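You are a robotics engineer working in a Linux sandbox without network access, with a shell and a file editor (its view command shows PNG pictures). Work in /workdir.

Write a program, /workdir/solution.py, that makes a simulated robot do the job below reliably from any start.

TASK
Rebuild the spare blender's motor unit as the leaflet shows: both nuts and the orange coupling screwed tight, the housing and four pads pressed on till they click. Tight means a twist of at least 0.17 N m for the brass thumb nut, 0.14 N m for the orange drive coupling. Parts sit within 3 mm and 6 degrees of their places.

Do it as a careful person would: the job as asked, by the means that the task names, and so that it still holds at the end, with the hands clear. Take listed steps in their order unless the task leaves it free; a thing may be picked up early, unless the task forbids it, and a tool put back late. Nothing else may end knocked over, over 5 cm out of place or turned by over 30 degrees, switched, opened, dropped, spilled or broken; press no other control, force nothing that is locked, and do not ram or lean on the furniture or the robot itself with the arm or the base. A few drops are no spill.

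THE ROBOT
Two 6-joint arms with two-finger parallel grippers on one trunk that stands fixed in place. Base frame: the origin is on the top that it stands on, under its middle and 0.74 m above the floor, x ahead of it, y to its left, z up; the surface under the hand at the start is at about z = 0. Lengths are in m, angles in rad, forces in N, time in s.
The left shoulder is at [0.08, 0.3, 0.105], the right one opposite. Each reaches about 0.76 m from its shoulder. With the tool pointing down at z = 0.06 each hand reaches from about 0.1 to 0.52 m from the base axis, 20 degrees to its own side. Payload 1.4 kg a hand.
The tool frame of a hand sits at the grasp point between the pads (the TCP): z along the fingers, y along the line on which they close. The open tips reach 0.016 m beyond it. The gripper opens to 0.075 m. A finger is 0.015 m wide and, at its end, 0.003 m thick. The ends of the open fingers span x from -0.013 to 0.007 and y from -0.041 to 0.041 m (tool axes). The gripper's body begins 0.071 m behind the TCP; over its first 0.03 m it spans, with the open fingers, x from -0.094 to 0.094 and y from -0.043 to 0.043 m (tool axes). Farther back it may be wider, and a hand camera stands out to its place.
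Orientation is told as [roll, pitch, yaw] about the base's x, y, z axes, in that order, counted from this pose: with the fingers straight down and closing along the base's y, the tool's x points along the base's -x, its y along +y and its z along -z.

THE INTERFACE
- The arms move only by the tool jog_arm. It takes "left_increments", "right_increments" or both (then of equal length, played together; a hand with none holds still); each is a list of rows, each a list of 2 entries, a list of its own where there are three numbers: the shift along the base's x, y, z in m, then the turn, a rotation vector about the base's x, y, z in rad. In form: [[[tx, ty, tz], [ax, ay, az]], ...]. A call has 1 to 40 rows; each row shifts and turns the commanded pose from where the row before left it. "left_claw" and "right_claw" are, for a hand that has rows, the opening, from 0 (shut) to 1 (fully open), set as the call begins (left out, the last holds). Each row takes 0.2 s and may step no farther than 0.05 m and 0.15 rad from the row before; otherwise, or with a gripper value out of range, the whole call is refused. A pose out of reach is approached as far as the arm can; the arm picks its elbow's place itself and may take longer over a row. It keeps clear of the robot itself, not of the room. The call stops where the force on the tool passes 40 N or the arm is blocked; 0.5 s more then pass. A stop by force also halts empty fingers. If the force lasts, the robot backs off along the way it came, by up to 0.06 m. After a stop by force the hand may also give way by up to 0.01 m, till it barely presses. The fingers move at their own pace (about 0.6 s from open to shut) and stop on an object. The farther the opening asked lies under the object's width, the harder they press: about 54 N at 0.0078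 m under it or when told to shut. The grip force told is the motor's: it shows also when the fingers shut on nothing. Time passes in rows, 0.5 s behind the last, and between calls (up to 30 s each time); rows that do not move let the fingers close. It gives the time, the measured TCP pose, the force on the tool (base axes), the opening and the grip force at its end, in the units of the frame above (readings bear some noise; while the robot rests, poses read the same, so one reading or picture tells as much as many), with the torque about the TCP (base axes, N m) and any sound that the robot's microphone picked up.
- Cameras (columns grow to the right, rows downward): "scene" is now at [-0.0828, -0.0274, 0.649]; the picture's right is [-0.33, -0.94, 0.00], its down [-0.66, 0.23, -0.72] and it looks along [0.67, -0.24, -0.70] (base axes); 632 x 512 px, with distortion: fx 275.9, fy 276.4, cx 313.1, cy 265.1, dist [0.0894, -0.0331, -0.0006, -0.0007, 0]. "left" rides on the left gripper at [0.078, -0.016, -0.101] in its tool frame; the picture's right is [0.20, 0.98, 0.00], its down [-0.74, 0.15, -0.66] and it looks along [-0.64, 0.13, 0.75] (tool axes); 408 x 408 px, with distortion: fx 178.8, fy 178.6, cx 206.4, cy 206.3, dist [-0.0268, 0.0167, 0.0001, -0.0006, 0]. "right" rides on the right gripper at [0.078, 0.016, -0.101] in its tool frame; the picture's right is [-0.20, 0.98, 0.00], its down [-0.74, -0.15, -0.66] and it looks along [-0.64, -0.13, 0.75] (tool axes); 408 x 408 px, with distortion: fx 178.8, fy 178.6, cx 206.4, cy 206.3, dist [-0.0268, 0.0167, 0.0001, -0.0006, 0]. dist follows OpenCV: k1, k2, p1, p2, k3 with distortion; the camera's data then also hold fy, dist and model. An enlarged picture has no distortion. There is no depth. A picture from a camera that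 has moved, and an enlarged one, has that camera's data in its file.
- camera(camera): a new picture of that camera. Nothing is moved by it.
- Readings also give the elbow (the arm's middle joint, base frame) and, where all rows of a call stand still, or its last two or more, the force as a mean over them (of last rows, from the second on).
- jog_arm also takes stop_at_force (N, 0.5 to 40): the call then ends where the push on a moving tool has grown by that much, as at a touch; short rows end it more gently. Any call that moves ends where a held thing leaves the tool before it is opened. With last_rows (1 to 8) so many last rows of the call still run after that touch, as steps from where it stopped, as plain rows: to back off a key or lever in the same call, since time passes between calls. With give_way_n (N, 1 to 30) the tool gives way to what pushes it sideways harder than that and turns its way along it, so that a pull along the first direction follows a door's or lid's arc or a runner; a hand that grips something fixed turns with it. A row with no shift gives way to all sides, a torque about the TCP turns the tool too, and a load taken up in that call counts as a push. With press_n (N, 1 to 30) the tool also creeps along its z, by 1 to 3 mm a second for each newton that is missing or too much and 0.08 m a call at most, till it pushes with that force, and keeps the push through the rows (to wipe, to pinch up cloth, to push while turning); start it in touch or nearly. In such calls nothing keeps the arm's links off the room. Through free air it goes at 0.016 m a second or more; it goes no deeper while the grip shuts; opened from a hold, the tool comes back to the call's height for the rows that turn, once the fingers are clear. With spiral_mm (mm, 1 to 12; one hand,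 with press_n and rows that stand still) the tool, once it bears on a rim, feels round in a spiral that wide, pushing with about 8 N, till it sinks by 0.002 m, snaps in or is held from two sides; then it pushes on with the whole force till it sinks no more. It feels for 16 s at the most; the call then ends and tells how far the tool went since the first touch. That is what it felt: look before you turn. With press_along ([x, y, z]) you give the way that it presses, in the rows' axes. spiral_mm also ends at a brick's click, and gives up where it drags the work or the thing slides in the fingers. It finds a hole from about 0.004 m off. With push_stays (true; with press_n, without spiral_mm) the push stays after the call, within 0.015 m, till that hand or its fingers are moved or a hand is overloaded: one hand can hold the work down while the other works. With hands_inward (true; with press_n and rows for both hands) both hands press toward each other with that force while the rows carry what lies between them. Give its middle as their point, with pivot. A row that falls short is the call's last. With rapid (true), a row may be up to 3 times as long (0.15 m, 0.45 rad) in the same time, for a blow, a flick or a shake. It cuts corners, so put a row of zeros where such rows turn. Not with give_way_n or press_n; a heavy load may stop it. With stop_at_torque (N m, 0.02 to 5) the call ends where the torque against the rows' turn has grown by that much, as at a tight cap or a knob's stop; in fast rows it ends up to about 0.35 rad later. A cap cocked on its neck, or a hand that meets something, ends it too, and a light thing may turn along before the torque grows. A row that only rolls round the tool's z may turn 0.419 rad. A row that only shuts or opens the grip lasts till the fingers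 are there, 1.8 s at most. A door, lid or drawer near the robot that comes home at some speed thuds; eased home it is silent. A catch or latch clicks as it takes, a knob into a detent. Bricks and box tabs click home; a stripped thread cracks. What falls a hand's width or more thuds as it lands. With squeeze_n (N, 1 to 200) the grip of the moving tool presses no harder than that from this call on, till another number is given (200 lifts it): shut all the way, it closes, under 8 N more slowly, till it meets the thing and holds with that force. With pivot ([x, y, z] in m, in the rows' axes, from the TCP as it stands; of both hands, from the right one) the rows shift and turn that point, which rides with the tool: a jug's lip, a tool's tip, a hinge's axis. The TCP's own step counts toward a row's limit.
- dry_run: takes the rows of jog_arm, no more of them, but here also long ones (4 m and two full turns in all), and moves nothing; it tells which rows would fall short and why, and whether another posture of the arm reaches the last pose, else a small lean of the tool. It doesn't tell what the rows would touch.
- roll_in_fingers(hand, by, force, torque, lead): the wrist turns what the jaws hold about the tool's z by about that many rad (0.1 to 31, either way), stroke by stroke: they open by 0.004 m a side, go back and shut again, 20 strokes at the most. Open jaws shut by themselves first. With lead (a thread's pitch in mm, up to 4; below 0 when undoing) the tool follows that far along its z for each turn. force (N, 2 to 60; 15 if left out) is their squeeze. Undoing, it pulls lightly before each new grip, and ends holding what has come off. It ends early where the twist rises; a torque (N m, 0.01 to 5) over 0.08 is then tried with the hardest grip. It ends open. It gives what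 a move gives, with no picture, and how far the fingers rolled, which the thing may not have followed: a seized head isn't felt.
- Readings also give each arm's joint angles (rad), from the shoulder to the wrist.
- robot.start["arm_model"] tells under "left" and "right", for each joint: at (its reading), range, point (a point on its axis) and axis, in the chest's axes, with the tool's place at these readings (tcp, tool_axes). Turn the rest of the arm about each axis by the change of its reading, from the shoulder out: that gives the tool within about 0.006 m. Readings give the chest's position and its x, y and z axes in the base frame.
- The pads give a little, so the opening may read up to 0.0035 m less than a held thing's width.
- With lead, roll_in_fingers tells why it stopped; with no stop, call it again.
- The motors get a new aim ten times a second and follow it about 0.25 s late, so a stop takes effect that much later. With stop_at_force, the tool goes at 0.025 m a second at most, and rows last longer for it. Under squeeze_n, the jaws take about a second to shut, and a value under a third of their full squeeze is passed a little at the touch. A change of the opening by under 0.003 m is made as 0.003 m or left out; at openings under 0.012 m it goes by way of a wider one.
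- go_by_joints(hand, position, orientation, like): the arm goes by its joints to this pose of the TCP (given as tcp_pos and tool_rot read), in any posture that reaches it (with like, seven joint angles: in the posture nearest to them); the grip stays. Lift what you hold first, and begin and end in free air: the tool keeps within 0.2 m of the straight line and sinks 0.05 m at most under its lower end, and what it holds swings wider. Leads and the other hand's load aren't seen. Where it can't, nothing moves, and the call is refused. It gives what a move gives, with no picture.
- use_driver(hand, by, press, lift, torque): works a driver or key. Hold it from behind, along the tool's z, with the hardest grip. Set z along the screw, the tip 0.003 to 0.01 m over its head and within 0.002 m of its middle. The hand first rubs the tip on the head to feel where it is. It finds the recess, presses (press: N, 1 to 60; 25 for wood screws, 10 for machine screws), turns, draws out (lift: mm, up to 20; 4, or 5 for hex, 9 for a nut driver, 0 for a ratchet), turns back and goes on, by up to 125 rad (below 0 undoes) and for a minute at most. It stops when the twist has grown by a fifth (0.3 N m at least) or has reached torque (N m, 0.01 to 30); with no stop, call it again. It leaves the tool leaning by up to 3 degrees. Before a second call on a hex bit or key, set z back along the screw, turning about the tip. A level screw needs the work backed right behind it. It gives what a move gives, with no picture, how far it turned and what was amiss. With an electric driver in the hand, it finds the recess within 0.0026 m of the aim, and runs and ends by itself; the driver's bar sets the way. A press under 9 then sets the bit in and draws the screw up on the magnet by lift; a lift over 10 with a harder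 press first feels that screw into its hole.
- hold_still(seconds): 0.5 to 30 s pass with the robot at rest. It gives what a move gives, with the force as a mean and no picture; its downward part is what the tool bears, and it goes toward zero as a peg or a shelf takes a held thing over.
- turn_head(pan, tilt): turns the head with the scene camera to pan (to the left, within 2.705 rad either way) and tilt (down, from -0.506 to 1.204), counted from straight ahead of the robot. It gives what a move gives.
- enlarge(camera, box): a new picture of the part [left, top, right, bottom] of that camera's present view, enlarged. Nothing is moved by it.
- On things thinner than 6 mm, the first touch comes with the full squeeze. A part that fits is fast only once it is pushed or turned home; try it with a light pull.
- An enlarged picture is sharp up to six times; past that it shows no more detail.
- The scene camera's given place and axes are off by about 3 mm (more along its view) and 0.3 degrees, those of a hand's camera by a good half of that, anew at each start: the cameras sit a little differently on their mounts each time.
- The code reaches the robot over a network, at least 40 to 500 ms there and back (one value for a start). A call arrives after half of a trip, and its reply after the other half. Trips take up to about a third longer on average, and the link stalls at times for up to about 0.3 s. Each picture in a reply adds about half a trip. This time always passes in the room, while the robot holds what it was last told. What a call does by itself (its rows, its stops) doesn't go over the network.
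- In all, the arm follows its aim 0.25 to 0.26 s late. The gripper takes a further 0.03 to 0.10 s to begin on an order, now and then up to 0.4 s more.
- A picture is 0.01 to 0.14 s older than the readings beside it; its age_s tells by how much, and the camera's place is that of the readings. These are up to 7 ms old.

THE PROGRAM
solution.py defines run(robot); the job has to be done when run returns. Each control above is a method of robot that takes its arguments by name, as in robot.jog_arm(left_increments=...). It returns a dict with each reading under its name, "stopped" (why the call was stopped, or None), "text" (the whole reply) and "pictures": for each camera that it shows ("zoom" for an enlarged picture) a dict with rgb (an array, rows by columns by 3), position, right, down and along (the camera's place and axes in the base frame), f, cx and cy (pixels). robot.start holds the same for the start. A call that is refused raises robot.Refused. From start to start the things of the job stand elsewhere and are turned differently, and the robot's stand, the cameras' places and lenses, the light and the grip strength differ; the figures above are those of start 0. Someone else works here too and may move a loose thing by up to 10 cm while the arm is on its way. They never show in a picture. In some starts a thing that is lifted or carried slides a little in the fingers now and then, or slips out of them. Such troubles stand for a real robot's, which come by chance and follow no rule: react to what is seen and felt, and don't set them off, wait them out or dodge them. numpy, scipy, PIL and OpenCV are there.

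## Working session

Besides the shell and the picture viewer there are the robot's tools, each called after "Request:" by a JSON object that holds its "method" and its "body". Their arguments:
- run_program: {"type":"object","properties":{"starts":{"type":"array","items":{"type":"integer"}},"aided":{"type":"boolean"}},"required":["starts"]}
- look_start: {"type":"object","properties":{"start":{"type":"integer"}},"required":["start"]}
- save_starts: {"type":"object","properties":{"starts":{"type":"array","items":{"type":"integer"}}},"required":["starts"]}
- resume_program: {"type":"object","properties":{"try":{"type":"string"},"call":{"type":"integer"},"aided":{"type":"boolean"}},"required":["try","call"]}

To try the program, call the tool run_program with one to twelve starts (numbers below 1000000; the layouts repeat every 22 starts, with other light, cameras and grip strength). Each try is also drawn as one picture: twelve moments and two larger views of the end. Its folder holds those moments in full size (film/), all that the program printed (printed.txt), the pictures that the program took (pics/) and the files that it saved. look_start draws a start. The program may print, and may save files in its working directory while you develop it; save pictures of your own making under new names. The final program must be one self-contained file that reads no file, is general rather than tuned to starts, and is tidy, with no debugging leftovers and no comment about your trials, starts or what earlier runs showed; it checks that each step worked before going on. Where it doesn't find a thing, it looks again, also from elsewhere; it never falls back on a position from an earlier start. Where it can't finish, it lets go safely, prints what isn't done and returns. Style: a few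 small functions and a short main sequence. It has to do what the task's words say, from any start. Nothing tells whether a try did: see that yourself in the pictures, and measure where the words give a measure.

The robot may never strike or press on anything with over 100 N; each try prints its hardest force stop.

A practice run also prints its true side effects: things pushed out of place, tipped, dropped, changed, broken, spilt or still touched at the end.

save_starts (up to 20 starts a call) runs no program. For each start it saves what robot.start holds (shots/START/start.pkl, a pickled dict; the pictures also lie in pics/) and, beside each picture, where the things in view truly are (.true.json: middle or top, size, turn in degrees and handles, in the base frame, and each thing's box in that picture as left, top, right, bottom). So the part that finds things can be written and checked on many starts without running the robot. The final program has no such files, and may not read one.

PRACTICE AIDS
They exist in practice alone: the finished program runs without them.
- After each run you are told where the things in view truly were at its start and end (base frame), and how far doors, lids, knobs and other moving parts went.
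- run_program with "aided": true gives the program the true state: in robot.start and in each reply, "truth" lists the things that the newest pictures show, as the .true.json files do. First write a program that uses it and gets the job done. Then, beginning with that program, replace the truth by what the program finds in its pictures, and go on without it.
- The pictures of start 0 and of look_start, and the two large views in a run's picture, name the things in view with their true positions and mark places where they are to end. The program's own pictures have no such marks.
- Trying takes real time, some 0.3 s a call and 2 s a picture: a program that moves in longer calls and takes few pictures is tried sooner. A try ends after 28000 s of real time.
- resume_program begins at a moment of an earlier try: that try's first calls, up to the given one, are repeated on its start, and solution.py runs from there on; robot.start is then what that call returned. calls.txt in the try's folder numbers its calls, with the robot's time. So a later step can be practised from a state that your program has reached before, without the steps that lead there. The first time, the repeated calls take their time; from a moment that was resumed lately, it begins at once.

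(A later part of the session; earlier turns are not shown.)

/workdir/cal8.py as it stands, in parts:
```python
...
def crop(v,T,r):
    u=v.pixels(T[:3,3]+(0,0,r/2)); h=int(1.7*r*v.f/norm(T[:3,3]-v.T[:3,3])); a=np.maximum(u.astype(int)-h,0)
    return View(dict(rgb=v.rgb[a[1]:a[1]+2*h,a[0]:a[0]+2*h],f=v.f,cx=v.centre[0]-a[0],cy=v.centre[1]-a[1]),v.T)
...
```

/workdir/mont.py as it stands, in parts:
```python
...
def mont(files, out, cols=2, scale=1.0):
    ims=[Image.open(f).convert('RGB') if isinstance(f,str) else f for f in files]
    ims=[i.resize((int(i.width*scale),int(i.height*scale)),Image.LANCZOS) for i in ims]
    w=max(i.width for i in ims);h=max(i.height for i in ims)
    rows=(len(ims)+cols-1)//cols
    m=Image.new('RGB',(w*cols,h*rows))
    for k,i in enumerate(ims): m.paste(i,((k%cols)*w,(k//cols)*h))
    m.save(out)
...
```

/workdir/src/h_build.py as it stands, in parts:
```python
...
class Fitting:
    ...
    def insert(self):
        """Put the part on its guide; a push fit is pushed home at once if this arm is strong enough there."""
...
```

```bash
cd /workdir; cat src/f_bench.py src/g_job.py
```

```text
from e_plan import *  # dev


# ---------------------------------------------------------------- the bench: what is where, and getting there

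PARKED = np.array([0, -0.6, 1.4, 0.8, np.pi / 2, 0])  # hands up, out of the scene camera's way
MAST = Solid(-5, 0, 0, 400, 30, flare=20).surface
SHOULDER = Solid(0, 0, 0, 200, 75).surface


def fences(places):
    """Points round the parts' area that keep the hands off whatever stands beside and behind it."""
    (_, y0), (x1, y1) = np.min(places, 0) / MM, np.max(places, 0) / MM
    walls = [Solid(350, y1 + 75, 0, 95, 1, (220, 30)), Solid(300, y0 - 135, 0, 400, 1, (300, 4)),
             Solid(x1 + 95, (y0 + y1) / 2, 0, 260, 1, (4, (y1 - y0) / 2))]
    return np.vstack([wall.surface for wall in walls])


class Bench:
    def __init__(self, robot):
        self.robot, self.readings = robot, dict(robot.start)
        self.arms = [Arm(robot, side, self.readings) for side in ("left", "right")]
        self.fixed = np.vstack([MAST] + [SHOULDER + (*arm.base[:2], 0) for arm in self.arms])
        self.things, self.mats, self.wide, self.calibrated = [], [], None, False

    def all(self, part, seated=False):
        return [t for t in self.things if t.part is part and t.seated == seated]

    def built(self, part):
        return self.all(part, seated=True)[0]

    def ground(self, T):
        return MAT * any(cv2.pointPolygonTest(mat, tuple(T[:2, 3]), False) > 0 for mat in self.mats)

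    def obstacles(self, without=None):
        skip = [without] + [arm.held for arm in self.arms]
        return np.vstack([self.fixed] + [t.surface() for t in self.things if t not in skip])

    def put(self, thing, T):
        """Note a new pose; what is built in moves with the unit."""
        change = T @ inv(thing.T)
        for t in [t for t in self.things if t.seated] if thing.seated else [thing]:
            t.T = change @ t.T

    # -- seeing

    def scene(self, points, margin):
        """An enlarged picture from the scene camera that holds these points."""
        blockers = [b for arm in self.arms for b in arm.bodies()]
        return zoom(self.robot, "scene", self.wide, camera_pose(self.wide), points, margin, blockers)

    def park(self):
        for arm in self.arms:
            if self.things:
                self.travel(arm, PARKED, FULL_OPENING)
            else:
                arm.play(np.linspace(arm.q - (0, 0.3, 0, 0, 0, 0), PARKED, 16), opening=FULL_OPENING)
                arm.find_mount()

    def survey(self):
        """Raise the hands, and find the unit and all the parts that are still to be built in."""
        self.park()
        self.robot.turn_head(pan=-0.1, tilt=1.0)
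        self.wide = self.robot.camera(camera="scene")["pictures"]["scene"]
        view = panorama(self.scene)
        self.mats = self.mats or find_mats(view)
        self.things = [t for t in self.things if t.seated]
        if self.things:
            self.follow_unit(view)
        for part in PARTS:
            wanted = len(part.seats) - len(self.all(part, seated=True))
            self.things += [Thing(part, T) for T in sightings(view, part, self.ground, wanted)]
        note("survey", view, self.things)
        if not self.all(CHASSIS, seated=True):
            self.search(CHASSIS)

    def follow_unit(self, view):
        """Find the chassis again, or the housing once that covers it."""
        cover = (self.all(HOUSING, seated=True) or self.all(CHASSIS, seated=True))[0]
        places = [cover.T] + [T @ standing(0, 0, 0, yaw) for T, _ in spots(view, cover.part, cover.z, 2)
                              for yaw in np.arange(4) * np.pi / 2]
        T, score = max((self.locate(view, cover, (0.01, 0.003, 0.005, 0.05), 0.012, T) for T in places),
                       key=lambda f: f[1] - 0.04 * min(1, abs(gap(f[0], cover.T)[5])))
        note("unit", cover, view, T, score)
        if score > 0.45:
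            self.put(cover, view.slid(upright(T), cover.z))
        view.blockers += [grown(b, 0.005) for t in self.things for b in t.bodies()]

    def locate(self, view, thing, doubt, reach, near=None):
        """Fit a thing to a view, allowing for what stands round it and for what the hands hold."""
        held = [arm.held for arm in self.arms if arm.held]
        for arm in self.arms:
            if arm.held:
                arm.held.T = arm.tool @ arm.hold
        others = [t for t in self.things if t is not thing and norm(gap(t.T, thing.T)[:2]) < 0.2]
        shape = thing.part.shape + [Shield(b @ thing.T) for t in others if t not in held for b in t.bodies()]
        carried = [b for t in others if t in held for b in t.bodies()]
        start, fits = thing.T if near is None else near, []
        for dz in np.array([0, 0.5, -0.5, 1, -1]) * doubt[1] if doubt[1] > 0.003 else [0]:
            T, score = fit(view, shape, pose(view.T[:3, 2] * dz) @ start, doubt, reach, carried)
            fits.append(fit(view, shape, T, doubt, 0.005, carried) if reach > 0.01 else (T, score))
            if fits[-1][1] > 0.65:
                break
        return max(fits, key=lambda f: f[1])

    def look(self, arm, thing, reach, anchor=False):
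        """Measure a standing thing with the arm's camera, and improve the arm's offsets by it."""
        big = thing.part.radius > 0.05
        view = arm.view(thing.surface(), reach)
        T, score = self.locate(view, thing, (reach, reach, 0.05 if anchor else 0.012, 0.05), reach)
        note("look", thing, view, T, score)
        if score < 0.45:
            raise Trouble(f"the {thing} is not where it was")
        side, level = 0.004 if anchor else 0.008 if reach > 0.01 else 1, 0.003 if big else 1
        T = arm.learn(T, upright(thing.T, thing.z), (side, side, 0.0015, level, level, 0.006 if anchor else 1))
        view.T = arm.tool @ arm.mount
        if not anchor:
            self.put(thing, T if big else upright(view.slid(T, thing.z)))

    def look_at_held(self, arm):
        """Measure how the held thing sits in the fingers, leaving out its sides, which they squash."""
        thing = arm.held
        view = arm.view(apply(arm.tool @ arm.hold, thing.part.surface), 0.008)
        view.blockers = [grown(b, 0.002) for b in view.blockers]
        T, score = self.locate(view, thing, (0.002, 0.002, 0.02, 0.03), 0.004)
        note("held", thing, view, T, score)
        if score < 0.25:
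            raise Trouble(f"the {thing} is not in the fingers as it was")
        thing.T, arm.hold = T, inv(arm.tool) @ T
        return view

    def calibrate(self):
        """Fence the parts' area in, and learn each arm's offsets from the large part nearest to it."""
        self.fixed = np.vstack([self.fixed, fences([t.T[:2, 3] for t in self.things])])
        large = [t for t in self.things if t.part.radius > 0.05]
        for arm in self.arms:
            thing = min(large, key=lambda t: norm(t.T[:2, 3] - arm.base[:2]) + 0.1 * (t.part is not CHASSIS))
            for yaw in (0, 0.5):
                self.visit(arm, thing.T[:3, 3], yaw)
                self.look(arm, thing, 0.035, anchor=True)
                note("offsets", arm.offsets)
        self.calibrated = True

    def search(self, part):
        """Look for a part with the hands' cameras, from one place after another."""
        for arm, reach, yaw in itertools.product(self.arms, (0.3, 0.46), (0.2, -0.4, -1)):
            self.visit(arm, arm.base + turn((0, 0, yaw * np.sign(arm.base[1]))) @ (reach, 0, 0.03))
            view = panorama(arm.view)
            view.blockers += [grown(b, 0.005) for t in self.things for b in t.bodies()]
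            for T in sightings(view, part, self.ground, 1):
                self.things.append(Thing(part, T))
                note("search", self.things[-1], view, T, 1.0)
                return self.things[-1:]
        raise Trouble(f"no {part.name} is to be found")

    # -- moving

    def visit(self, arm, point, yaw=0.0):
        """Hold the hand's camera over whatever stands at a point, turned by yaw from the arm's own bearing."""
        points, yaw = self.obstacles(), yaw + arm.bearing(point)
        top = points[norm(points[:, :2] - point[:2], axis=1) < 0.06, 2].max(initial=point[2])
        place = (point[0] - 0.06 * np.cos(yaw), point[1] - 0.06 * np.sin(yaw), top + 0.06)
        poses = [pointing(place, yaw, tilt) for tilt in np.arange(0.1, 1, 0.1)]
        self.travel(arm, arm.joints_for(next((T for T in poses if arm.solve(T)[1] > 0.1), poses[-1])))

    def travel(self, arm, end, opening=None):
        """Go to these joint angles, lifting the arm as high as the things on the way need."""
        for other in self.arms:
            if other is not arm and end is not PARKED and abs(other.q - PARKED).max() > 0.1:
                self.travel(other, PARKED)
        start, points, wide = arm.q, self.obstacles(), max(arm.opening, opening or 0)
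        load = arm.held and arm.held.part.envelope @ inv(arm.hold)
        line = np.linspace(start, end, int(abs(end - start).max() / 0.07) + 2)

        def free(q):
            tool = arm.tool_at(q)
            foot = tool @ arm.hold if arm.held else raised(tool, -TIP)
            return min(room(tool, wide, points, load), foot[2, 3] - MAT)

        ends = [(arm.tool_at(q)[:3, 3], free(q)) for q in (start, end)]

        def lack(q):
            wanted = min(0.025, *(0.7 * c + 0.3 * norm(arm.tool_at(q)[:3, 3] - p) for p, c in ends))
            return max(0, wanted - free(q))

        def lifted(angle):
            return line - np.outer(np.clip(line[:, 1] - PARKED[1], 0, angle), np.eye(6)[1])

        lift = 0.35 if end is PARKED else min([0, 0.07, 0.15, 0.25, 0.35, 0.5],
                                              key=lambda angle: max(map(lack, lifted(angle))) + 0.01 * angle)
        arm.play([*lifted(lift), end], opening=opening)
        arm.doubt += np.eye(6) * (0.006 * abs(end - start).max()) ** 2
        note("travel", arm.side, lift, max(map(lack, lifted(lift))), gap(arm.tool_at(end), arm.tool))
        if norm(gap(arm.tool, arm.tool_at(end))[:3]) > 0.03:
            raise Trouble(f"the {arm.side} arm was stopped on its way")
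from f_bench import *  # dev


# ---------------------------------------------------------------- handling parts

GUIDES = {FAN: MOTOR, RING: HOUSING, WASHER: HOUSING, COUPLING: HOUSING, PAD: HOUSING}  # else the chassis


def take(bench, arm, thing, planned):
    """Grip a thing with the tool turned as planned, and lift it."""
    part, offset = thing.part, planned[:3, 3] - thing.T[:3, 3]
    over = part.top - part.tips
    bench.travel(arm, arm.joints_for(raised(planned, over + 0.02)), opening=part.width + SPARE)
    bench.look(arm, thing, 0.025)
    yaw = wrap(yaw_of(thing.T) + part.across - yaw_of(planned @ pose(R=DOWN)), np.pi) if part.across else 0
    R = turn((0, 0, yaw)) @ planned[:3, :3]
    arm.line_up(pose(thing.T[:3, 3] + offset + (0, 0, over + 0.006), R), 0.003)
    bench.look(arm, thing, 0.004)
    T = pose(thing.T[:3, 3] + offset, R)
    for _ in range(3):
        arm.move(T, pace=0.006)
        if norm(gap(arm.tool, T)[:3]) < 0.0018:
            break
    note("at grip", gap(T, arm.tool))
    arm.grip(0, part.squeeze)
    note("gripped", arm.opening, arm.readings[arm.side + "_finger_force"], gap(T, arm.tool))
    if abs(arm.opening - part.width + 0.002) > 0.004:
        arm.grip(part.width + SPARE)
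        raise Trouble(f"the fingers did not close on the {thing}")
    arm.held, arm.hold, arm.taken_at = thing, inv(arm.tool) @ thing.T, (thing.T, T)
    arm.hold[1, 3] = 0
    arm.move(raised(arm.tool, 0.025), pace=0.01)


def let_go(arm):
    thing = arm.held
    thing.T, arm.held = arm.tool @ arm.hold, None
    arm.grip(thing.part.width + SPARE)
    arm.move(raised(arm.tool, thing.part.top - thing.part.tips + 0.015), pace=0.01)


def tool_for(arm, T, planned):
    """The tool pose that puts the held thing at T, turned as near to the plan as its shape allows."""
    yaw, period = yaw_of(inv(T) @ planned @ arm.hold), arm.held.part.period
    return T @ standing(0, 0, 0, yaw - (wrap(yaw, period) if period else 0)) @ inv(arm.hold)


def set_down(bench, arm, spot, planned):
    """Stand the held thing on the bench."""
    thing = arm.held
    bench.travel(arm, arm.joints_for(tool_for(arm, raised(spot, 0.02), planned)))
    arm.move(tool_for(arm, raised(spot, 0.008), planned), pace=0.006)
    arm.move(tool_for(arm, raised(spot, -0.006), planned), pace=0.004)
    note("set down", gap(spot, arm.tool @ arm.hold), arm.readings[arm.side + "_ft_force"])
    arm.relax()
    let_go(arm)
    thing.T, thing.z = upright(thing.T, spot[2, 3]), spot[2, 3]


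def relay_spot(bench):
    """A free, level place on the bench that both arms reach well."""
    points = bench.obstacles()[::5]
    places = [standing(x, y, 0) for x in np.arange(0.12, 0.3, 0.02) for y in np.arange(-0.14, 0.15, 0.02)]

    def cost(T):
        edge = min([abs(cv2.pointPolygonTest(mat, tuple(T[:2, 3]), True)) for mat in bench.mats], default=1)
        free = min(norm(points[:, :2] - T[:2, 3], axis=1).min() - 0.11, edge - 0.045, 0)
        return max(norm(T[:2, 3] - arm.base[:2]) for arm in bench.arms) - 10 * free

    T = min(places, key=cost)
    return raised(T, bench.ground(T))


def choose_grip(bench, thing, goal, lift):
    """The arm and the tool poses for moving a thing to its goal; out of easy reach, it is passed on first."""
    points = bench.obstacles(thing)

    def best(start, end, height):
        return min(((*plan_grip(arm, thing.part, start, end, height, points), arm) for arm in bench.arms),
                   key=lambda plan: plan[0])

    cost, pick, place, arm = best(thing.T, goal, lift)
    note("plan", thing, arm.side, cost)
    if cost > 0.6 and thing.part.radius < 0.05 and thing.part is not WASHER:
        spot = relay_spot(bench)
        first, second = best(thing.T, spot, 0.03), best(spot, goal, lift)
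        note("relay", spot[:3, 3], first[0], second[0])
        if first[0] + second[0] < cost - 0.25:
            _, pick, place, arm = first
            take(bench, arm, thing, pick)
            set_down(bench, arm, spot, place)
            cost, pick, place, arm = best(thing.T, goal, lift)
    if cost > 5:
        raise Trouble(f"no arm can bring the {thing} to its place")
    return arm, pick, place


def watch_housing(bench, arm):
    """Measure the held housing and the chassis with the scene camera, as the housing blinds the hand's."""
    housing, chassis, T = arm.held, bench.built(CHASSIS), arm.tool @ arm.hold
    view = bench.scene(np.vstack([apply(T, HOUSING.surface), chassis.surface()]), 0.015)
    if T[2, 3] > 0.1:
        T, score = bench.locate(view, chassis, (0.01, 0.002, 0.002, 0.02), 0.025)
        note("scene", chassis, view, T, score)
        if score < 0.4:
            raise Trouble("the chassis is not where it was")
        bench.put(chassis, upright(T))
    T, score = bench.locate(view, housing, (0.005, 0.005, 0.03, 0.03), 0.025)
    note("scene", housing, view, T, score)
    if score < 0.4:
        raise Trouble("the housing is not in the fingers as it was")
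    arm.hold = inv(arm.tool) @ T
```

```bash
cd /workdir; cat src/h_build.py; cat devsolution.py devrun.py build.py
```

```text
from g_job import *  # dev


# ---------------------------------------------------------------- building parts in

WAITS = {NUT: 0.007, HOUSING: 0.003, WASHER: 0.005, COUPLING: 0.005, PAD: 0.002}  # over its seat, when let go
THREADS = {NUT: (34, 54), COUPLING: (15, 36)}  # the angle that it runs freely at least, the squeeze for tightening
TWIST = 0.25  # more than the joints' friction and a running thread show
SLACK = 0.01  # how far the fingers open between strokes
PUSHES = {HOUSING: 28, PAD: 18}  # about the force that makes it click


class Fitting:
    """One part on the way to its seat."""

    def __init__(self, bench, part, seat, entry):
        self.bench, self.part, self.seat, self.entry, self.rest = bench, part, seat, entry, WAITS.get(part, 0)
        self.thing = self.arm = self.planned = None
        self.turned, self.fast = 0.0, False

    @property
    def goal(self):
        return self.bench.built(CHASSIS).T @ self.seat

    @property
    def guide(self):
        """The built part that this one is lined up by."""
        return self.bench.built(GUIDES.get(self.part, CHASSIS))

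    def over(self, height):
        """The tool pose that holds the part so high over its seat."""
        return tool_for(self.arm, self.goal @ pose((0, 0, height)), self.planned)

    def height(self):
        return gap(self.over(0), self.arm.tool)[2]

    def measure(self, reach):
        if self.part is HOUSING:
            return watch_housing(self.bench, self.arm)
        self.bench.look(self.arm, self.guide, reach)
        view = self.bench.look_at_held(self.arm)
        if self.part is PAD:
            T, score = fit(view, PEG, self.goal, (0.002, 0.0003, 0.002, 0.002), 0.002, self.thing.bodies())
            note("peg", score, gap(self.goal, T)[:3])
            if score > 0.5:
                self.bench.put(self.guide, pose(gap(self.goal, T)[:3]) @ self.guide.T)

    def bring(self):
        """Fetch the part and hold it just over its guide."""
        loose = self.bench.all(self.part) or self.bench.search(self.part)
        self.thing = min(loose, key=lambda t: norm(gap(t.T, self.goal)[:2]))
        lift = {MOTOR: 0.082, HOUSING: 0.14}.get(self.part, self.entry + HOVER)
        self.arm, pick, self.planned = choose_grip(self.bench, self.thing, self.goal, lift)
        take(self.bench, self.arm, self.thing, pick)
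        self.bench.travel(self.arm, self.arm.joints_for(self.over(lift)))
        self.measure(0.025)
        if lift > self.entry + HOVER:
            self.arm.line_up(self.over(lift - 0.003), 0.0015)
            self.measure(0.004)
            self.arm.move(self.over(self.entry + 0.01), pace=0.008)
            self.measure(0.004)

    def lower(self, feel):
        """Slide the part down its guide, with feel feeling round where it catches; tells whether it came to rest."""
        arm, margin = self.arm, min(0.004, (self.entry - self.rest) / 2)
        arm.line_up(self.over(self.entry + 0.007), 0.001)
        self.measure(0.003)
        arm.line_up(self.over(self.entry + 0.002), 0.0007)
        for level in (self.entry - 0.007, self.rest - 0.003):
            if self.height() > max(level, self.rest) + 0.001:
                arm.move(raised(arm.tool, level - self.height()), pace=0.005)
                note("lowered", self.thing, "to", level, "at", self.miss(), arm.readings[arm.side + "_ft_force"])
            if self.height() > max(level, self.rest) + margin:
                arm.relax()
                note("CAUGHT", self.thing, feel)
                if not feel:
                    break
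                found = arm.press(5, 0.6, spiral_mm=4)["stopped"]
                note("SPIRAL", self.thing, "at", self.miss())
                if not found:
                    arm.relax()
                    break
        self.measure(0.004)
        note("SEEN", self.thing, self.miss(), gap(self.over(0), arm.tool)[3:])
        return self.height() < self.rest + margin and norm(gap(arm.tool @ arm.hold, self.goal)[:2]) < 0.004

    def miss(self):  # dev
        return turn((0, 0, -yaw_of(self.arm.tool @ pose(R=DOWN)))) @ gap(self.over(0), self.arm.tool)[:3]  # dev

    def insert(self):
        """Put the part on its guide; a push fit is pushed home at once if this arm is strong enough there."""
        self.bring()
        arm = self.arm
        for other in self.bench.arms:
            other.clicked = False
        for feel in (False, False, True, False, True, False):
            if self.lower(feel) or arm.clicked:
                break
            arm.move(raised(arm.tool, self.entry + 0.015 - self.height()), pace=0.008)
        else:
            raise Trouble(f"the {self.thing} does not go on")
        if self.part in PUSHES and arm.strength(arm.q) > PUSHES[self.part] + 3:
            arm.grip(0, 2.2 * PUSHES[self.part])
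            arm.push(PUSHES[self.part])
        let_go(arm)
        self.thing.T, self.thing.z, self.thing.seated = self.goal, self.seat[2, 3], True

    def press_home(self):
        """Press on the part with the finger ends, astride the shaft on the housing, till it clicks."""
        bench, part = self.bench, self.part
        opening, points = 0.024 * (part is HOUSING), bench.obstacles(self.thing)

        def touch(yaw, tilt, dz=0.0):
            return pointing(self.goal[:3, 3] + (0, 0, part.top + self.rest + dz), yaw, tilt) @ pose((-0.004, 0, -TIP))

        def cost(arm, yaw, tilt):
            T = touch(yaw, tilt)
            return awkwardness(arm, T, 0.02, opening, points) + tilt - 0.1 * arm.strength(arm.solve(T)[0])

        arm, yaw, tilt = min(((arm, arm.bearing(self.goal[:3, 3]) + yaw, tilt) for arm in bench.arms
                              for yaw in AROUND[::3] for tilt in np.arange(0.1, 0.7, 0.1)), key=lambda p: cost(*p))
        self.arm, cover = arm, bench.built(HOUSING)
        bench.travel(arm, arm.joints_for(touch(yaw, tilt, 0.025)), opening)
        bench.look(arm, cover, 0.025)
        arm.line_up(touch(yaw, tilt, 0.008), 0.0015)
        bench.look(arm, cover, 0.004)
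        arm.move(touch(yaw, tilt, 0.004), touch(yaw, tilt, -0.003), pace=0.004)
        note("touch", arm.side, tilt, gap(touch(yaw, tilt), arm.tool))
        arm.push(PUSHES[part])
        arm.move(raised(arm.tool, 0.025), pace=0.01)
        if not arm.clicked:
            raise Trouble(f"the {part.name} did not click")

    def check(self):
        """Look whether the part lies on its seat."""
        arm, thing = self.arm, self.thing
        for yaw in (None, 0, 0.5, -0.5):
            if yaw is not None:
                self.bench.visit(arm, thing.T[:3, 3], yaw)
                self.bench.look(arm, self.guide, 0.025)
            view = arm.view(thing.surface())
            T, score = self.bench.locate(view, thing, (0.003, 0.003, 0.03, 0.03), 0.004)
            note("CHECK", thing, view, T, score)
            if score > 0.35 and norm(gap(T, thing.T)[:3]) < 0.004:
                return
        thing.seated = False
        raise Trouble(f"the {thing} is not on its seat")


# ---------------------------------------------------------------- screwing

def widest_stroke(arm, part, foot, points):
    """The worth, tilt, start and end of the best clockwise swing round the part that the arm can make freely."""
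    def free(T):
        return (arm.solve(T)[1] > 0.08 and arm.solve(raised(T, 0.025))[1] > 0
                and room(raised(T, -0.003), part.width + SLACK, points) > 0.008)

    yaws = arm.bearing(foot[:3, 3]) + np.arange(2, -2.05, -0.1)
    runs = [(tilt, list(run)[:26]) for tilt in (0, 0.1, 0.2, 0.3, 0.4)
            for ok, run in itertools.groupby(yaws, lambda yaw: free(grasp(part, foot, yaw, tilt))) if ok]
    return max([(run[0] - run[-1] - 2.5 * tilt, tilt, run[0], run[-1]) for tilt, run in runs if len(run) > 5],
               default=(-9, 0, 0, 0))


class Screwing:
    """One arm turning a part down its thread, stroke by stroke."""

    def __init__(self, fitting):
        self.fitting, self.part, self.excess = fitting, fitting.part, [0.0]
        points = fitting.bench.obstacles(fitting.thing)
        points = points[points[:, 2] > fitting.goal[2, 3] + self.part.top + 0.003]
        plans = {arm: widest_stroke(arm, self.part, raised(fitting.goal, 0.002), points) for arm in fitting.bench.arms}
        self.arm = fitting.arm = max(plans, key=lambda arm: plans[arm][0] + 0.5 * (arm is fitting.arm))
        worth, self.tilt, self.start, self.end = plans[self.arm]
        note("strokes", self.arm.side, str(np.round(plans[self.arm], 2)))
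        if worth < -1:
            raise Trouble(f"no arm can turn the {self.part.name}")

    @property
    def heading(self):
        middle = (self.start + self.end) / 2
        return middle + wrap(yaw_of(self.arm.tool @ pose(R=DOWN)) - middle)

    def grip_at(self, yaw, dz=0.0):
        return grasp(self.part, raised(self.fitting.goal, 0.002 + dz), yaw, self.tilt)

    def swing(self, to, dz, step=0.35, **options):
        yaws = np.linspace(self.heading, to, int(abs(to - self.heading) / step) + 2)
        return self.arm.glide([self.grip_at(yaw, dz) for yaw in yaws], spin=0.44, rapid=step > 0.15, **options)

    @property
    def tight(self):
        """Whether the last few steps, and not just one of them, met a twist well beyond TWIST."""
        return np.clip(self.excess[-6:], 0, 0.3).sum() > 0.42

    @property
    def astray(self):
        """Whether the fingers have come off the part."""
        off = norm(gap(self.grip_at(self.heading), self.arm.tool)[:3])
        return off > 0.012 or self.arm.opening < self.part.width - 0.0038

    def tighten(self):
        """A stroke in short steps with a hard grip, reading the twist after each."""
        arm, yaw = self.arm, self.start
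        arm.grip(0, THREADS[self.part][1])
        while yaw > self.end and not self.tight and not self.astray:
            yaw = max(self.end, yaw - (0.08 if self.excess[-1] > 0.08 else 0.2))
            self.swing(yaw, -0.002, 0.11)
            self.excess.append(arm.readings[arm.side + "_moment"][2] - TWIST)
            note("tighten", self.heading, arm.readings[arm.side + "_moment"], arm.opening)
            note("yaw", self.fitting.thing)  # dev

    def run(self):
        """Run the part down in quick strokes, then tighten it."""
        fitting, arm, width = self.fitting, self.arm, self.part.width
        fitting.bench.travel(arm, arm.joints_for(self.grip_at(self.start, 0.025)), width + SLACK)
        fitting.bench.look(arm, fitting.guide, 0.025)
        arm.relax()
        arm.glide([self.grip_at(self.start, dz) for dz in (0.02, 0.01, 0)], squeeze_n=200)
        for _ in range(int(70 / (self.start - self.end))):
            quick = fitting.turned < THREADS[self.part][0]
            if quick:
                self.swing(self.end, -0.004, opening=width - 0.0045)
            else:
                self.tighten()
            fitting.turned += self.start - self.heading
            note("stroke", fitting.turned, gap(self.grip_at(self.heading), arm.tool)[:3], arm.readings[arm.side + "_moment"], arm.opening)
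            astray, fitting.fast = self.astray, self.tight
            if astray or not quick:
                arm.grip(width + SLACK)
            if fitting.fast: note("yaw", fitting.thing)  # dev
            if astray or fitting.fast:
                break
            self.swing(self.start, 0, opening=width + SLACK)
        arm.move(raised(arm.tool, 0.022), pace=0.01)
        if not fitting.fast:
            raise Trouble(f"the {self.part.name} does not come tight")
        print(f"The {self.part.name} is tight at a reading of {max(self.excess[-6:]) + TWIST:.2f} N m.")


# ---------------------------------------------------------------- the job

def free_hands(bench):
    """Put back what the hands hold."""
    for arm in bench.arms:
        if arm.held:
            spot, tool = arm.taken_at
            arm.hold = inv(tool) @ spot
            arm.move(raised(arm.tool, 0.02), pace=0.01)
            set_down(bench, arm, spot, tool)


def build_in(fitting):
    """Do what is still to be done for this part, and check it."""
    if not (fitting.thing and fitting.thing.seated):
        fitting.insert()
    if fitting.part in THREADS and not fitting.fast:
        Screwing(fitting).run()
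    if fitting.part not in PUSHES:
        fitting.check()
    elif not fitting.arm.clicked:
        fitting.press_home()


def persist(bench, fitting, tries=4):
    """Build a part in; after any trouble, look the bench over afresh and try again."""
    for failures in range(tries):
        try:
            if failures or not bench.things:
                free_hands(bench)
                bench.survey()
            if not bench.calibrated:
                bench.calibrate()
            return build_in(fitting)
        except Trouble as trouble:
            note("TROUBLE", str(trouble))
            if failures == tries - 1:
                raise
            print(f"Looking again, as {trouble}.")


def run(robot):
    bench = Bench(robot)
    todo = [Fitting(bench, part, *seat) for part in PARTS[1:] for seat in part.seats]
    try:
        while todo:
            persist(bench, todo[0])
            todo.pop(0)
    except Trouble as trouble:
        print(f"Stopped because {trouble}. Not done: {', '.join(f.part.name for f in todo)}.")
    with contextlib.suppress(Trouble):
        free_hands(bench)
    with contextlib.suppress(Trouble):
        bench.park()
import sys,traceback,resource; sys.path.insert(0,'/workdir')
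from devrun import *
import h_build as M
from h_build import *
FORGET={}
def run(robot):
    robot,b,label=load(robot,M)
    try:
        if b is None: b=STATE['job']=Bench(robot)
        for part in PARTS[1:]:
            for i,seat in list(enumerate(part.seats))[len(b.all(part,True)):]:
                if b.things and (i==0 or part is NUT): save(b,'before '+part.name)
                if FORGET.get(START) is part: b.things=[t for t in b.things if t.part is not part]
                try: persist(b,Fitting(b,part,*seat),3)
                except Trouble as t:
                    note('GAVE UP',part.name,str(t)); print('gave up',part.name,t); free_hands(b)
                    if part in (MOUNT,MOTOR,HOUSING): return
                if part is not MOUNT and part is not PAD or i==3: truth(b,part)
        b.park(); note('DONE',resource.getrusage(0).ru_maxrss)
    except Exception: note('CRASH',traceback.format_exc())
import sys,pickle,os,time; sys.path.insert(0,'/workdir/src'); sys.path.insert(0,'/workdir')
import numpy as np, builtins, cv2
from PIL import Image
from devtruth import things_of
import b_vision as V
np.set_printoptions(linewidth=200,suppress=True,precision=1)
LOG=open('log.txt','w',buffering=1); STATE={'n':0,'job':None}
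os.makedirs('v',exist_ok=True)
def fmt(a):
    if isinstance(a,np.ndarray): return str(a*1000)
    if isinstance(a,float): return '%.4g'%a
    return str(a)
def blockers(job,thing): return [b for t in job.things if t is not thing and np.linalg.norm(t.T[:2,3]-thing.T[:2,3])<0.2 for b in t.bodies()]
def note(tag,*a):
    job=STATE['job']; t=job.readings['time_s'] if job else 0
    if tag=='survey':
        v,th=a; from viz import draw
        draw(v,[(t.part.shape,t.T,(0,255,0)) for t in th],0.7).save('survey_%d.jpg'%t); pickle.dump(dict(rgb=cv2.imencode('.png',v.rgb)[1],f=v.f,centre=v.centre,T=v.T),open('survey_%d.pkl'%t,'wb'))
        print(f'{t:6.1f} survey',len(th),file=LOG)
    elif tag=='spot': pass
    elif tag=='truth': truth(job,a[0])
    elif tag=='yaw':
        if 'truth' in job.robot.start:
            arm=min(job.arms,key=lambda a:a.tool[2,3]); r=job.robot.camera(camera=arm.side).get('truth',[])
            r=[x for x in r if a[0].part.name in x['name'] and np.linalg.norm(np.array(x['centre'][:2])-a[0].T[:2,3])<0.035]
            print(f'{t:6.1f} YAW',*[(x['yaw'],x['foot_top_z'][0]) for x in r],file=LOG)
    elif len(a)>3 and hasattr(a[1],'rgb'):
        thing,v,T,s=a[:4]; n=STATE['n']=STATE['n']+1
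        from viz import draw
        np.set_printoptions(precision=1)
        draw(v,[(thing.part.shape,T,(0,255,0))],min(1.0,900/v.rgb.shape[1]),blockers(job,thing),f'{n} {tag} {thing} {s:.2f}').save(f'v/{n:03d}.jpg',quality=85)
        pickle.dump(dict(tag=tag,name=str(thing),rgb=cv2.imencode('.png',v.rgb)[1],f=v.f,centre=v.centre,T=v.T,blockers=v.blockers,others=blockers(job,thing),prior=thing.T,fit=T),open(f'v/{n:03d}.pkl','wb'))
        print(f'{t:6.1f} {tag} #{n} {thing} {s:.2f} d',fmt(V.gap(thing.T,T)),'at',fmt(T[:3,3]),file=LOG)
    else: print(f'{t:6.1f} {tag}',*map(fmt,a),file=LOG)
builtins.note=note
import glob
class Proxy:
    def __init__(s,r,start): s._r=r; s.start=start; s.n=0; s.Refused=r.Refused
    def __getattr__(s,k):
        f=getattr(s._r,k)
        def g(**a):
            s.n+=1; r=f(**a); x=[l for l in r['text'].split('\n') if l and not l.startswith(('left_','right_','chest','head','time_s','left joints','right joints'))]
            x=[l for l in x if not l.startswith('stops so far')]
            if x and k not in('camera','enlarge'): note('  <',k,' | '.join(x)[:400])
            return r
        return g
START=int(os.getcwd().split('start')[-1].split('_')[0])
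def save(job,label,**extra):
    job.extra=extra
    r=job.robot; objs=(job,*job.arms)
    job.arms[0].call('hold_still',seconds=0.5)
    for o in objs: o.robot=None
    parts=sys.modules['c_parts'] if 'c_parts' in sys.modules else STATE['M']
    class P(pickle.Pickler):
        def persistent_id(s,o): return o.name if isinstance(o,parts.Part) else None
    with open('ck_%.1f.pkl'%job.readings['time_s'],'wb') as f: P(f).dump((job,r.start,r.n,label))
    for o in objs: o.robot=r
    note('CHECKPOINT',label,'call',r.n)
def load(robot,M):
    STATE['M']=M
    if 'arm_model' in robot.start and robot.start['time_s']==0: return Proxy(robot,robot.start),None,None
    t=robot.start['time_s']; fs=[f for f in glob.glob(f'/workdir/runs/*start{START}*/ck_*.pkl') if abs(float(f.split('ck_')[1][:-4])-t)<0.35]
    class U(pickle.Unpickler):
        def persistent_load(s,n): return getattr(M,n.upper())
    job,start,n,label=U(open(sorted(fs)[-1],'rb')).load(); r=Proxy(robot,start); r.n=n
    for o in (job,*job.arms): o.robot=r
    job.readings.update(robot.start); STATE['job']=job
    return r,job,label
def truth(b,part):
    if 'truth' not in b.robot.start: return
    r=b.robot.camera(camera='scene').get('truth',[]); arm=min(b.arms,key=lambda a:a.tool[2,3])
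    r=r+b.robot.camera(camera=arm.side).get('truth',[]); C=b.built(STATE['M'].CHASSIS).T; seen=[]
    for t in r:
        n=t['name'].split()[-1]
        if (n=='chassis' or part.name in t['name']) and np.linalg.norm(np.array(t['centre'][:2])-C[:2,3])<0.09 and t['centre'] not in seen:
            seen.append(t['centre']); note('   TRUE',n,str([t['centre'][:2],t['foot_top_z'],t['yaw'],t['tilt']]))
"""Put src/ together as solution.py, without the development lines."""
import glob,re,ast,sys
out=['''"""Rebuilds the blender's motor unit: finds the parts by their edges, and fits them one by one as the leaflet shows."""\n''']
for f in sorted(glob.glob('/workdir/src/[a-z]_*.py'),key=lambda f:f.replace('c_search','c_q')):
    out.append(''.join(l for l in open(f) if not l.rstrip().endswith('# dev') and not re.match(r'\s*note\(',l)))
s=''.join(out)
s=re.sub(r'\n{4,}','\n\n\n',s); s=re.sub(r'\n\n\n(    +def )',r'\n\n\1',s)
open(sys.argv[1] if len(sys.argv)>1 else '/workdir/solution.py','w').write(s)
t=ast.parse(s); assert 'note(' not in s
names=[n.id for n in ast.walk(t) if isinstance(n,ast.Name) and isinstance(n.ctx,ast.Load)]+[n.attr for n in ast.walk(t) if isinstance(n,ast.Attribute) and isinstance(n.ctx,ast.Load)]
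for n in ast.walk(t):
    if isinstance(n,(ast.FunctionDef,ast.ClassDef)):
        if n.name not in names and not n.name.startswith('__') and n.name!='run': print('unused',n.name)
    if isinstance(n,ast.FunctionDef):
        used={x.id for x in ast.walk(n) if isinstance(x,ast.Name) and isinstance(x.ctx,ast.Load)}
        for x in ast.walk(n):
            if isinstance(x,ast.Name) and isinstance(x.ctx,ast.Store) and x.id not in used and x.id!='_': print('unused local',n.name,x.id)
            if isinstance(x,ast.arg) and x.arg not in used and x.arg not in('self','_'): print('unused arg',n.name,x.arg)
for n in t.body:
    if isinstance(n,ast.Assign):
        for x in ast.walk(n.targets[0]):
            if isinstance(x,ast.Name) and x.id not in names: print('unused global',x.id)
print(len(s.split('\n')),'lines; longest',max(map(len,s.split('\n'))))
```

```bash
cd /workdir; for s in 104 112; do echo == $s; ls runs/025_start$s runs/025_start$s/film; cat runs/025_start$s/printed.txt; wc -l runs/025_start$s/calls.txt; ls runs/025_start$s/pics | wc -l; done; tail -150 runs/025_start112/calls.txt | cut -c1-170; cat mont.py
```

```text
== 104
runs/025_start104:
calls.txt
film
film.png
pics
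printed.txt
solution.py

runs/025_start104/film:
00_0s.png
01_61s.png
02_85s.png
03_125s.png
04_178s.png
05_222s.png
06_311s.png
07_388s.png
08_542s.png
09_719s.png
10_774s.png
11_848s.png
The nut is tight at a reading of 0.86 N m.
Looking again, as the nut slipped out of the fingers.
Looking again, as the nut is not where it was.
Looking again, as the nut is not where it was.
Stopped because the nut is not where it was. Not done: nut, fan, housing, ring, washer, coupling, pad, pad, pad, pad.
552 runs/025_start104/calls.txt
522
== 112
runs/025_start112:
calls.txt
film
film.png
pics
printed.txt
solution.py

runs/025_start112/film:
00_0s.png
01_66s.png
02_104s.png
03_164s.png
04_232s.png
05_359s.png
06_498s.png
07_720s.png
08_843s.png
09_1039s.png
10_1216s.png
11_1370s.png
The nut is tight at a reading of 0.48 N m.
The nut is tight at a reading of 0.46 N m.
The coupling is tight at a reading of 0.50 N m.
Looking again, as the pad did not click.
Looking again, as the pad did not click.
Looking again, as the pad did not click.
Stopped because the pad did not click. Not done: pad, pad.
890 runs/025_start112/calls.txt
492
741 1167.0 s jog_arm
742 1168.8 s jog_arm
743 1169.9 s jog_arm
744 1170.7 s go_by_joints
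745 1170.8 s enlarge
746 1171.0 s enlarge
747 1172.2 s jog_arm
748 1174.0 s jog_arm
749 1175.8 s jog_arm
750 1177.7 s jog_arm
751 1177.8 s enlarge
752 1178.0 s enlarge
753 1180.0 s jog_arm
754 1181.8 s jog_arm
755 1183.5 s jog_arm
756 1185.4 s jog_arm
757 1186.4 s jog_arm
758 1187.2 s go_by_joints
759 1187.3 s enlarge
760 1187.5 s enlarge
761 1188.6 s jog_arm
762 1190.4 s jog_arm
763 1192.2 s jog_arm
764 1194.0 s jog_arm
765 1194.1 s enlarge
766 1194.3 s enlarge
767 1196.2 s jog_arm
768 1197.3 s jog_arm
769 1198.2 s go_by_joints
770 1215.8 s jog_arm
771 1216.6 s go_by_joints
772 1216.7 s enlarge
773 1217.0 s enlarge
774 1218.4 s jog_arm
775 1219.2 s go_by_joints
776 1221.2 s jog_arm
777 1222.6 s jog_arm
778 1224.0 s jog_arm
779 1225.4 s jog_arm
780 1226.8 s jog_arm
781 1227.6 s go_by_joints
782 1229.1 s jog_arm
783 1230.3 s jog_arm
784 1232.9 s jog_arm
785 1233.0 s enlarge
786 1235.1 s jog_arm
787 1236.9 s jog_arm
788 1238.7 s jog_arm
789 1238.8 s enlarge
790 1240.3 s jog_arm
791 1241.1 s go_by_joints
792 1242.9 s jog_arm
793 1244.1 s jog_arm
794 1245.3 s jog_arm
795 1246.5 s jog_arm
796 1247.7 s jog_arm
797 1248.6 s go_by_joints
798 1250.0 s jog_arm
799 1255.2 s jog_arm
800 1256.4 s jog_arm
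801 1257.5 s turn_head
802 1257.6 s camera
803 1257.8 s enlarge
804 1258.0 s enlarge
805 1258.2 s enlarge
806 1258.4 s enlarge
807 1258.5 s enlarge
808 1258.7 s enlarge
809 1258.9 s enlarge
810 1259.1 s enlarge
811 1259.2 s enlarge
812 1259.4 s enlarge
813 1268.8 s jog_arm
814 1268.9 s enlarge
815 1270.9 s jog_arm
816 1272.7 s jog_arm
817 1274.5 s jog_arm
818 1276.3 s jog_arm
819 1278.1 s jog_arm
820 1279.9 s jog_arm
821 1280.0 s enlarge
822 1281.5 s jog_arm
823 1282.4 s go_by_joints
824 1284.2 s jog_arm
825 1285.4 s jog_arm
826 1286.6 s jog_arm
827 1287.8 s jog_arm
828 1289.0 s jog_arm
829 1289.9 s go_by_joints
830 1291.1 s jog_arm
831 1296.3 s jog_arm
832 1297.6 s jog_arm
833 1298.7 s turn_head
834 1298.8 s camera
835 1298.9 s enlarge
836 1299.1 s enlarge
837 1299.3 s enlarge
838 1299.5 s enlarge
839 1299.6 s enlarge
840 1299.8 s enlarge
841 1300.0 s enlarge
842 1300.2 s enlarge
843 1300.3 s enlarge
844 1300.5 s enlarge
845 1310.3 s jog_arm
846 1310.4 s enlarge
847 1312.5 s jog_arm
848 1314.3 s jog_arm
849 1316.2 s jog_arm
850 1316.3 s enlarge
851 1318.0 s jog_arm
852 1318.8 s go_by_joints
853 1320.6 s jog_arm
854 1321.8 s jog_arm
855 1323.0 s jog_arm
856 1324.2 s jog_arm
857 1325.4 s jog_arm
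858 1326.3 s go_by_joints
859 1327.5 s jog_arm
860 1333.0 s jog_arm
861 1334.2 s jog_arm
862 1335.3 s turn_head
863 1335.4 s camera
864 1335.5 s enlarge
865 1335.7 s enlarge
866 1335.9 s enlarge
867 1336.1 s enlarge
868 1336.2 s enlarge
869 1336.4 s enlarge
870 1336.6 s enlarge
871 1336.7 s enlarge
872 1336.9 s enlarge
873 1337.1 s enlarge
874 1346.9 s jog_arm
875 1347.0 s enlarge
876 1349.4 s jog_arm
877 1351.2 s jog_arm
878 1353.0 s jog_arm
879 1353.1 s enlarge
880 1354.5 s jog_arm
881 1355.3 s go_by_joints
882 1357.1 s jog_arm
883 1358.3 s jog_arm
884 1359.5 s jog_arm
885 1360.7 s jog_arm
886 1361.9 s jog_arm
887 1362.8 s go_by_joints
888 1364.0 s jog_arm
889 1369.2 s jog_arm
890 1370.4 s jog_arm
import sys
from PIL import Image
def mont(files, out, cols=2, scale=1.0):
    ims=[Image.open(f).convert('RGB') if isinstance(f,str) else f for f in files]
    ims=[i.resize((int(i.width*scale),int(i.height*scale)),Image.LANCZOS) for i in ims]
    w=max(i.width for i in ims);h=max(i.height for i in ims)
    rows=(len(ims)+cols-1)//cols
    m=Image.new('RGB',(w*cols,h*rows))
    for k,i in enumerate(ims): m.paste(i,((k%cols)*w,(k//cols)*h))
    m.save(out)
if __name__=='__main__':
    mont(sys.argv[4:],sys.argv[1],int(sys.argv[2]),float(sys.argv[3]))
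```

```bash
cd /workdir; ls runs/025_start112/pics | tail -130 | grep png | tr '\n' ' '; sed -n 715,742p runs/025_start112/calls.txt | tr '\n' ';'
```

```text
731_zoom.png 732_zoom.png 740_zoom.png 741_zoom.png 750_zoom.png 751_zoom.png 761_zoom.png 763_zoom.png 775_zoom.png 779_zoom.png 785_zoom.png 786_zoom.png 793_zoom.png 794_zoom.png 802_zoom.png 803_zoom.png 808_zoom.png 809_zoom.png 816_zoom.png 817_zoom.png 822_zoom.png 823_zoom.png 830_zoom.png 831_zoom.png 843_zoom.png 847_zoom.png 860_scene.png 861_zoom.png 862_zoom.png 863_zoom.png 864_zoom.png 865_zoom.png 866_zoom.png 867_zoom.png 868_zoom.png 869_zoom.png 870_zoom.png 872_zoom.png 879_zoom.png 892_scene.png 893_zoom.png 894_zoom.png 895_zoom.png 896_zoom.png 897_zoom.png 898_zoom.png 899_zoom.png 900_zoom.png 901_zoom.png 902_zoom.png 904_zoom.png 908_zoom.png 921_scene.png 922_zoom.png 923_zoom.png 924_zoom.png 925_zoom.png 926_zoom.png 927_zoom.png 928_zoom.png 929_zoom.png 930_zoom.png 931_zoom.png 933_zoom.png 937_zoom.png 715 1120.7 s jog_arm;716 1121.9 s jog_arm;717 1127.7 s jog_arm;718 1132.8 s jog_arm;719 1132.9 s enlarge;720 1135.2 s jog_arm;721 1137.0 s jog_arm;722 1138.8 s jog_arm;723 1138.9 s enlarge;724 1140.5 s jog_arm;725 1141.3 s jog_arm;726 1143.1 s jog_arm;727 1144.2 s jog_arm;728 1149.6 s jog_arm;729 1149.8 s enlarge;730 1150.1 s enlarge;731 1152.0 s jog_arm;732 1153.8 s jog_arm;733 1155.7 s jog_arm;734 1157.5 s jog_arm;735 1159.2 s jog_arm;736 1159.4 s enlarge;737 1159.6 s enlarge;738 1161.6 s jog_arm;739 1163.4 s jog_arm;740 1165.2 s jog_arm;741 1167.0 s jog_arm;742 1168.8 s jog_arm;
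```

```bash
cd /workdir/runs/025_start112/pics; python /workdir/mont.py /tmp/a.png 4 1.0 785_zoom.png 786_zoom.png 793_zoom.png 794_zoom.png 802_zoom.png 803_zoom.png 808_zoom.png 809_zoom.png 816_zoom.png 817_zoom.png 822_zoom.png 823_zoom.png 830_zoom.png 831_zoom.png 843_zoom.png 847_zoom.png; python -c "
from PIL import Image; print(Image.open('/tmp/a.png').size)"
```

```text
(1632, 1632)
```

View /tmp/a.png

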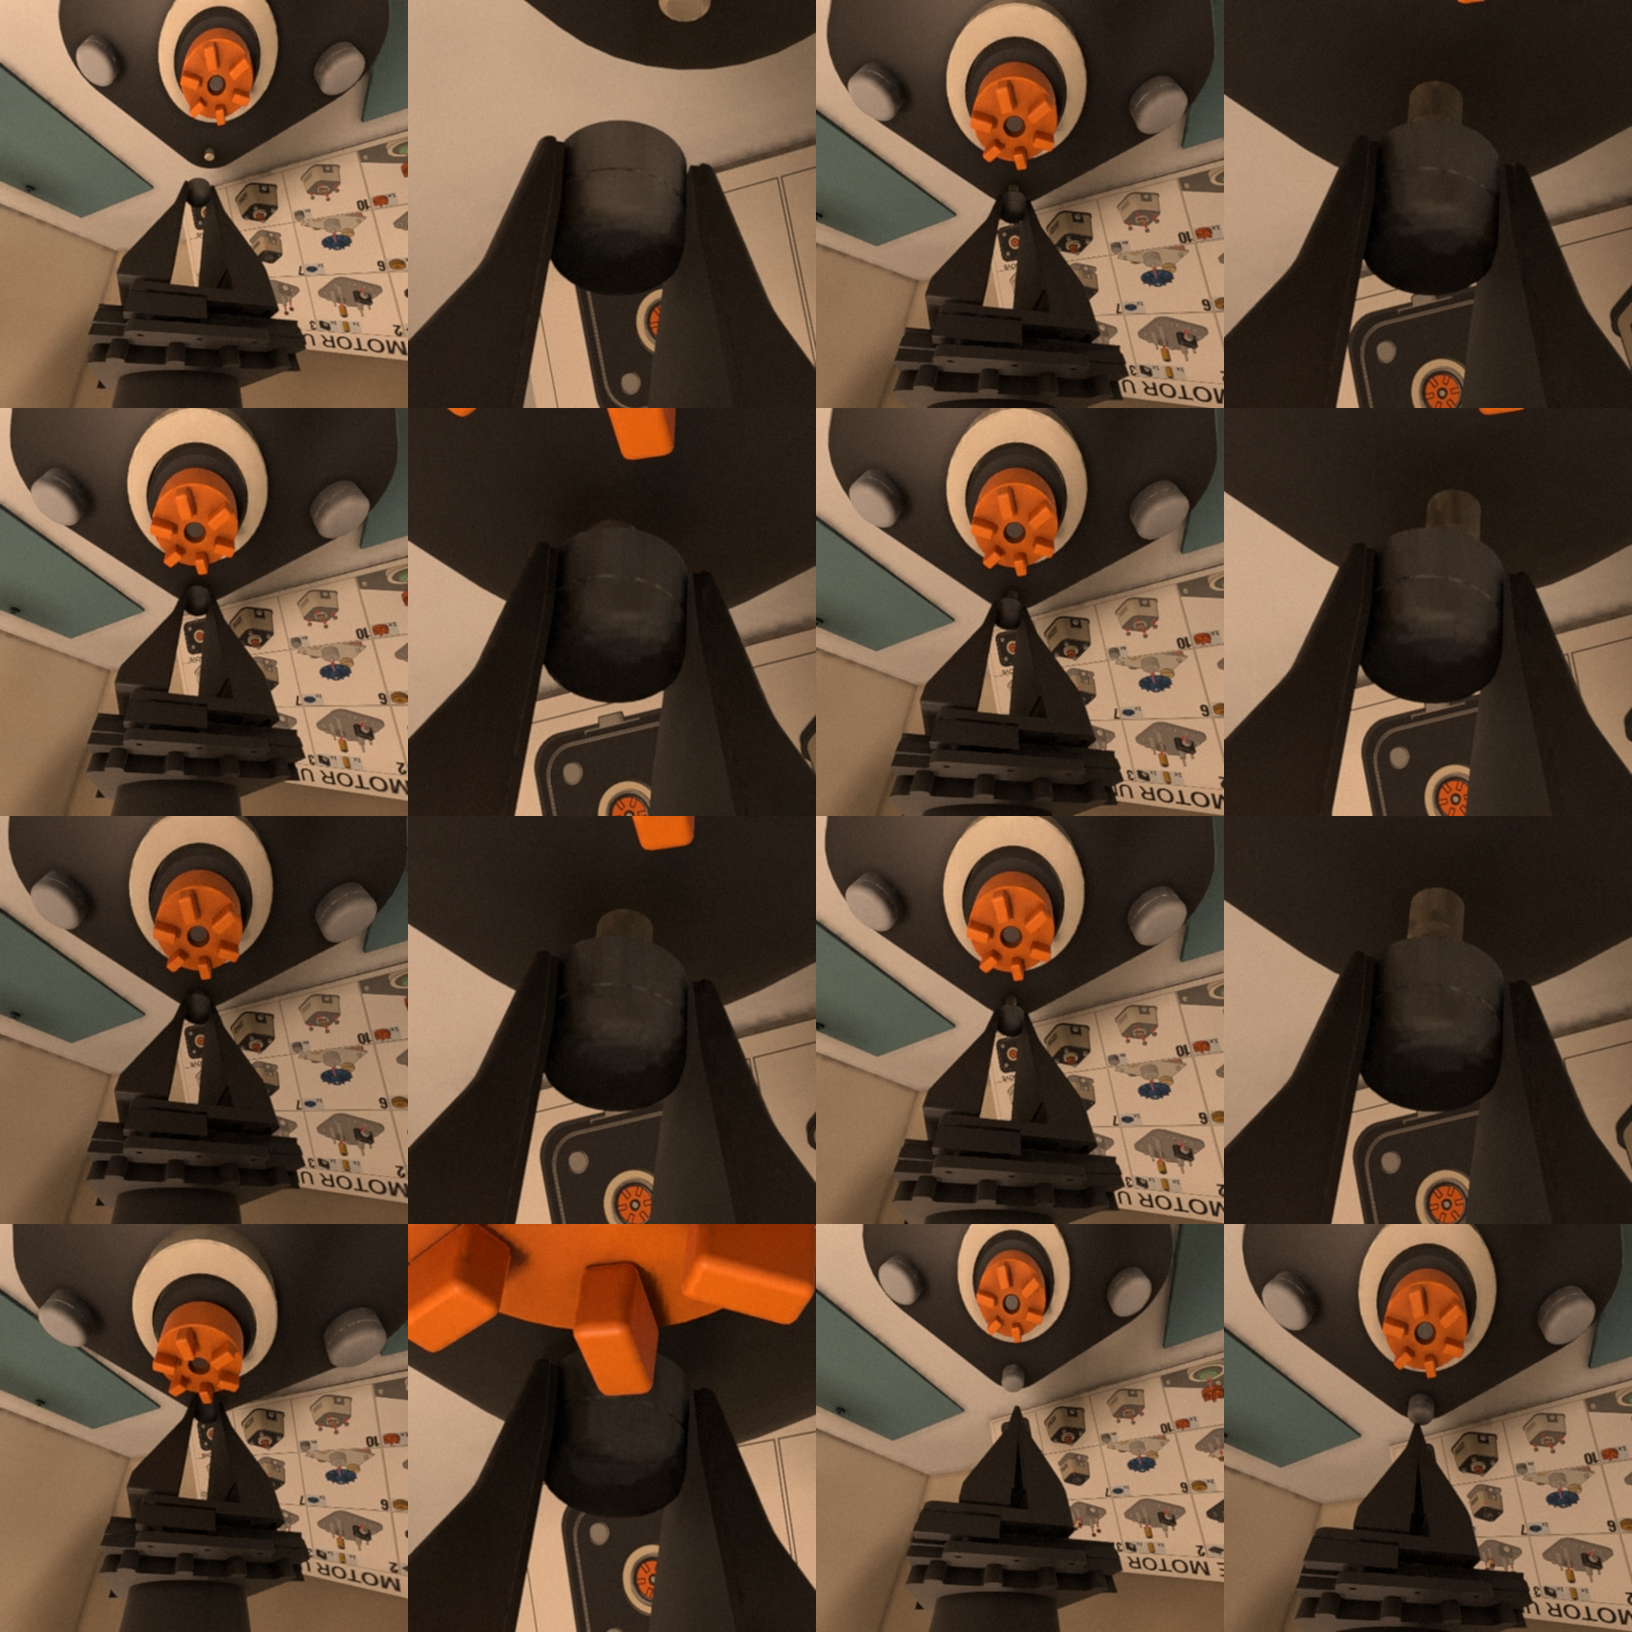

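```bash
cd /workdir/runs/025_start112/pics; python - <<'E'
from PIL import Image
import sys; sys.path.insert(0,'/workdir')
from mont import mont
import numpy as np
ims=[]
for n in (785,830,843,847,872,879,904,908):
    im=Image.open(f'{n}_zoom.png').convert('RGB').crop((120,90,280,250)).resize((400,400),Image.LANCZOS)
    a=np.array(im).astype(float); a=255*(a/255)**0.6
    ims.append(Image.fromarray(a.astype(np.uint8)))
mont(ims,'/tmp/a.png',4)
E
```

```text
(no output)
```

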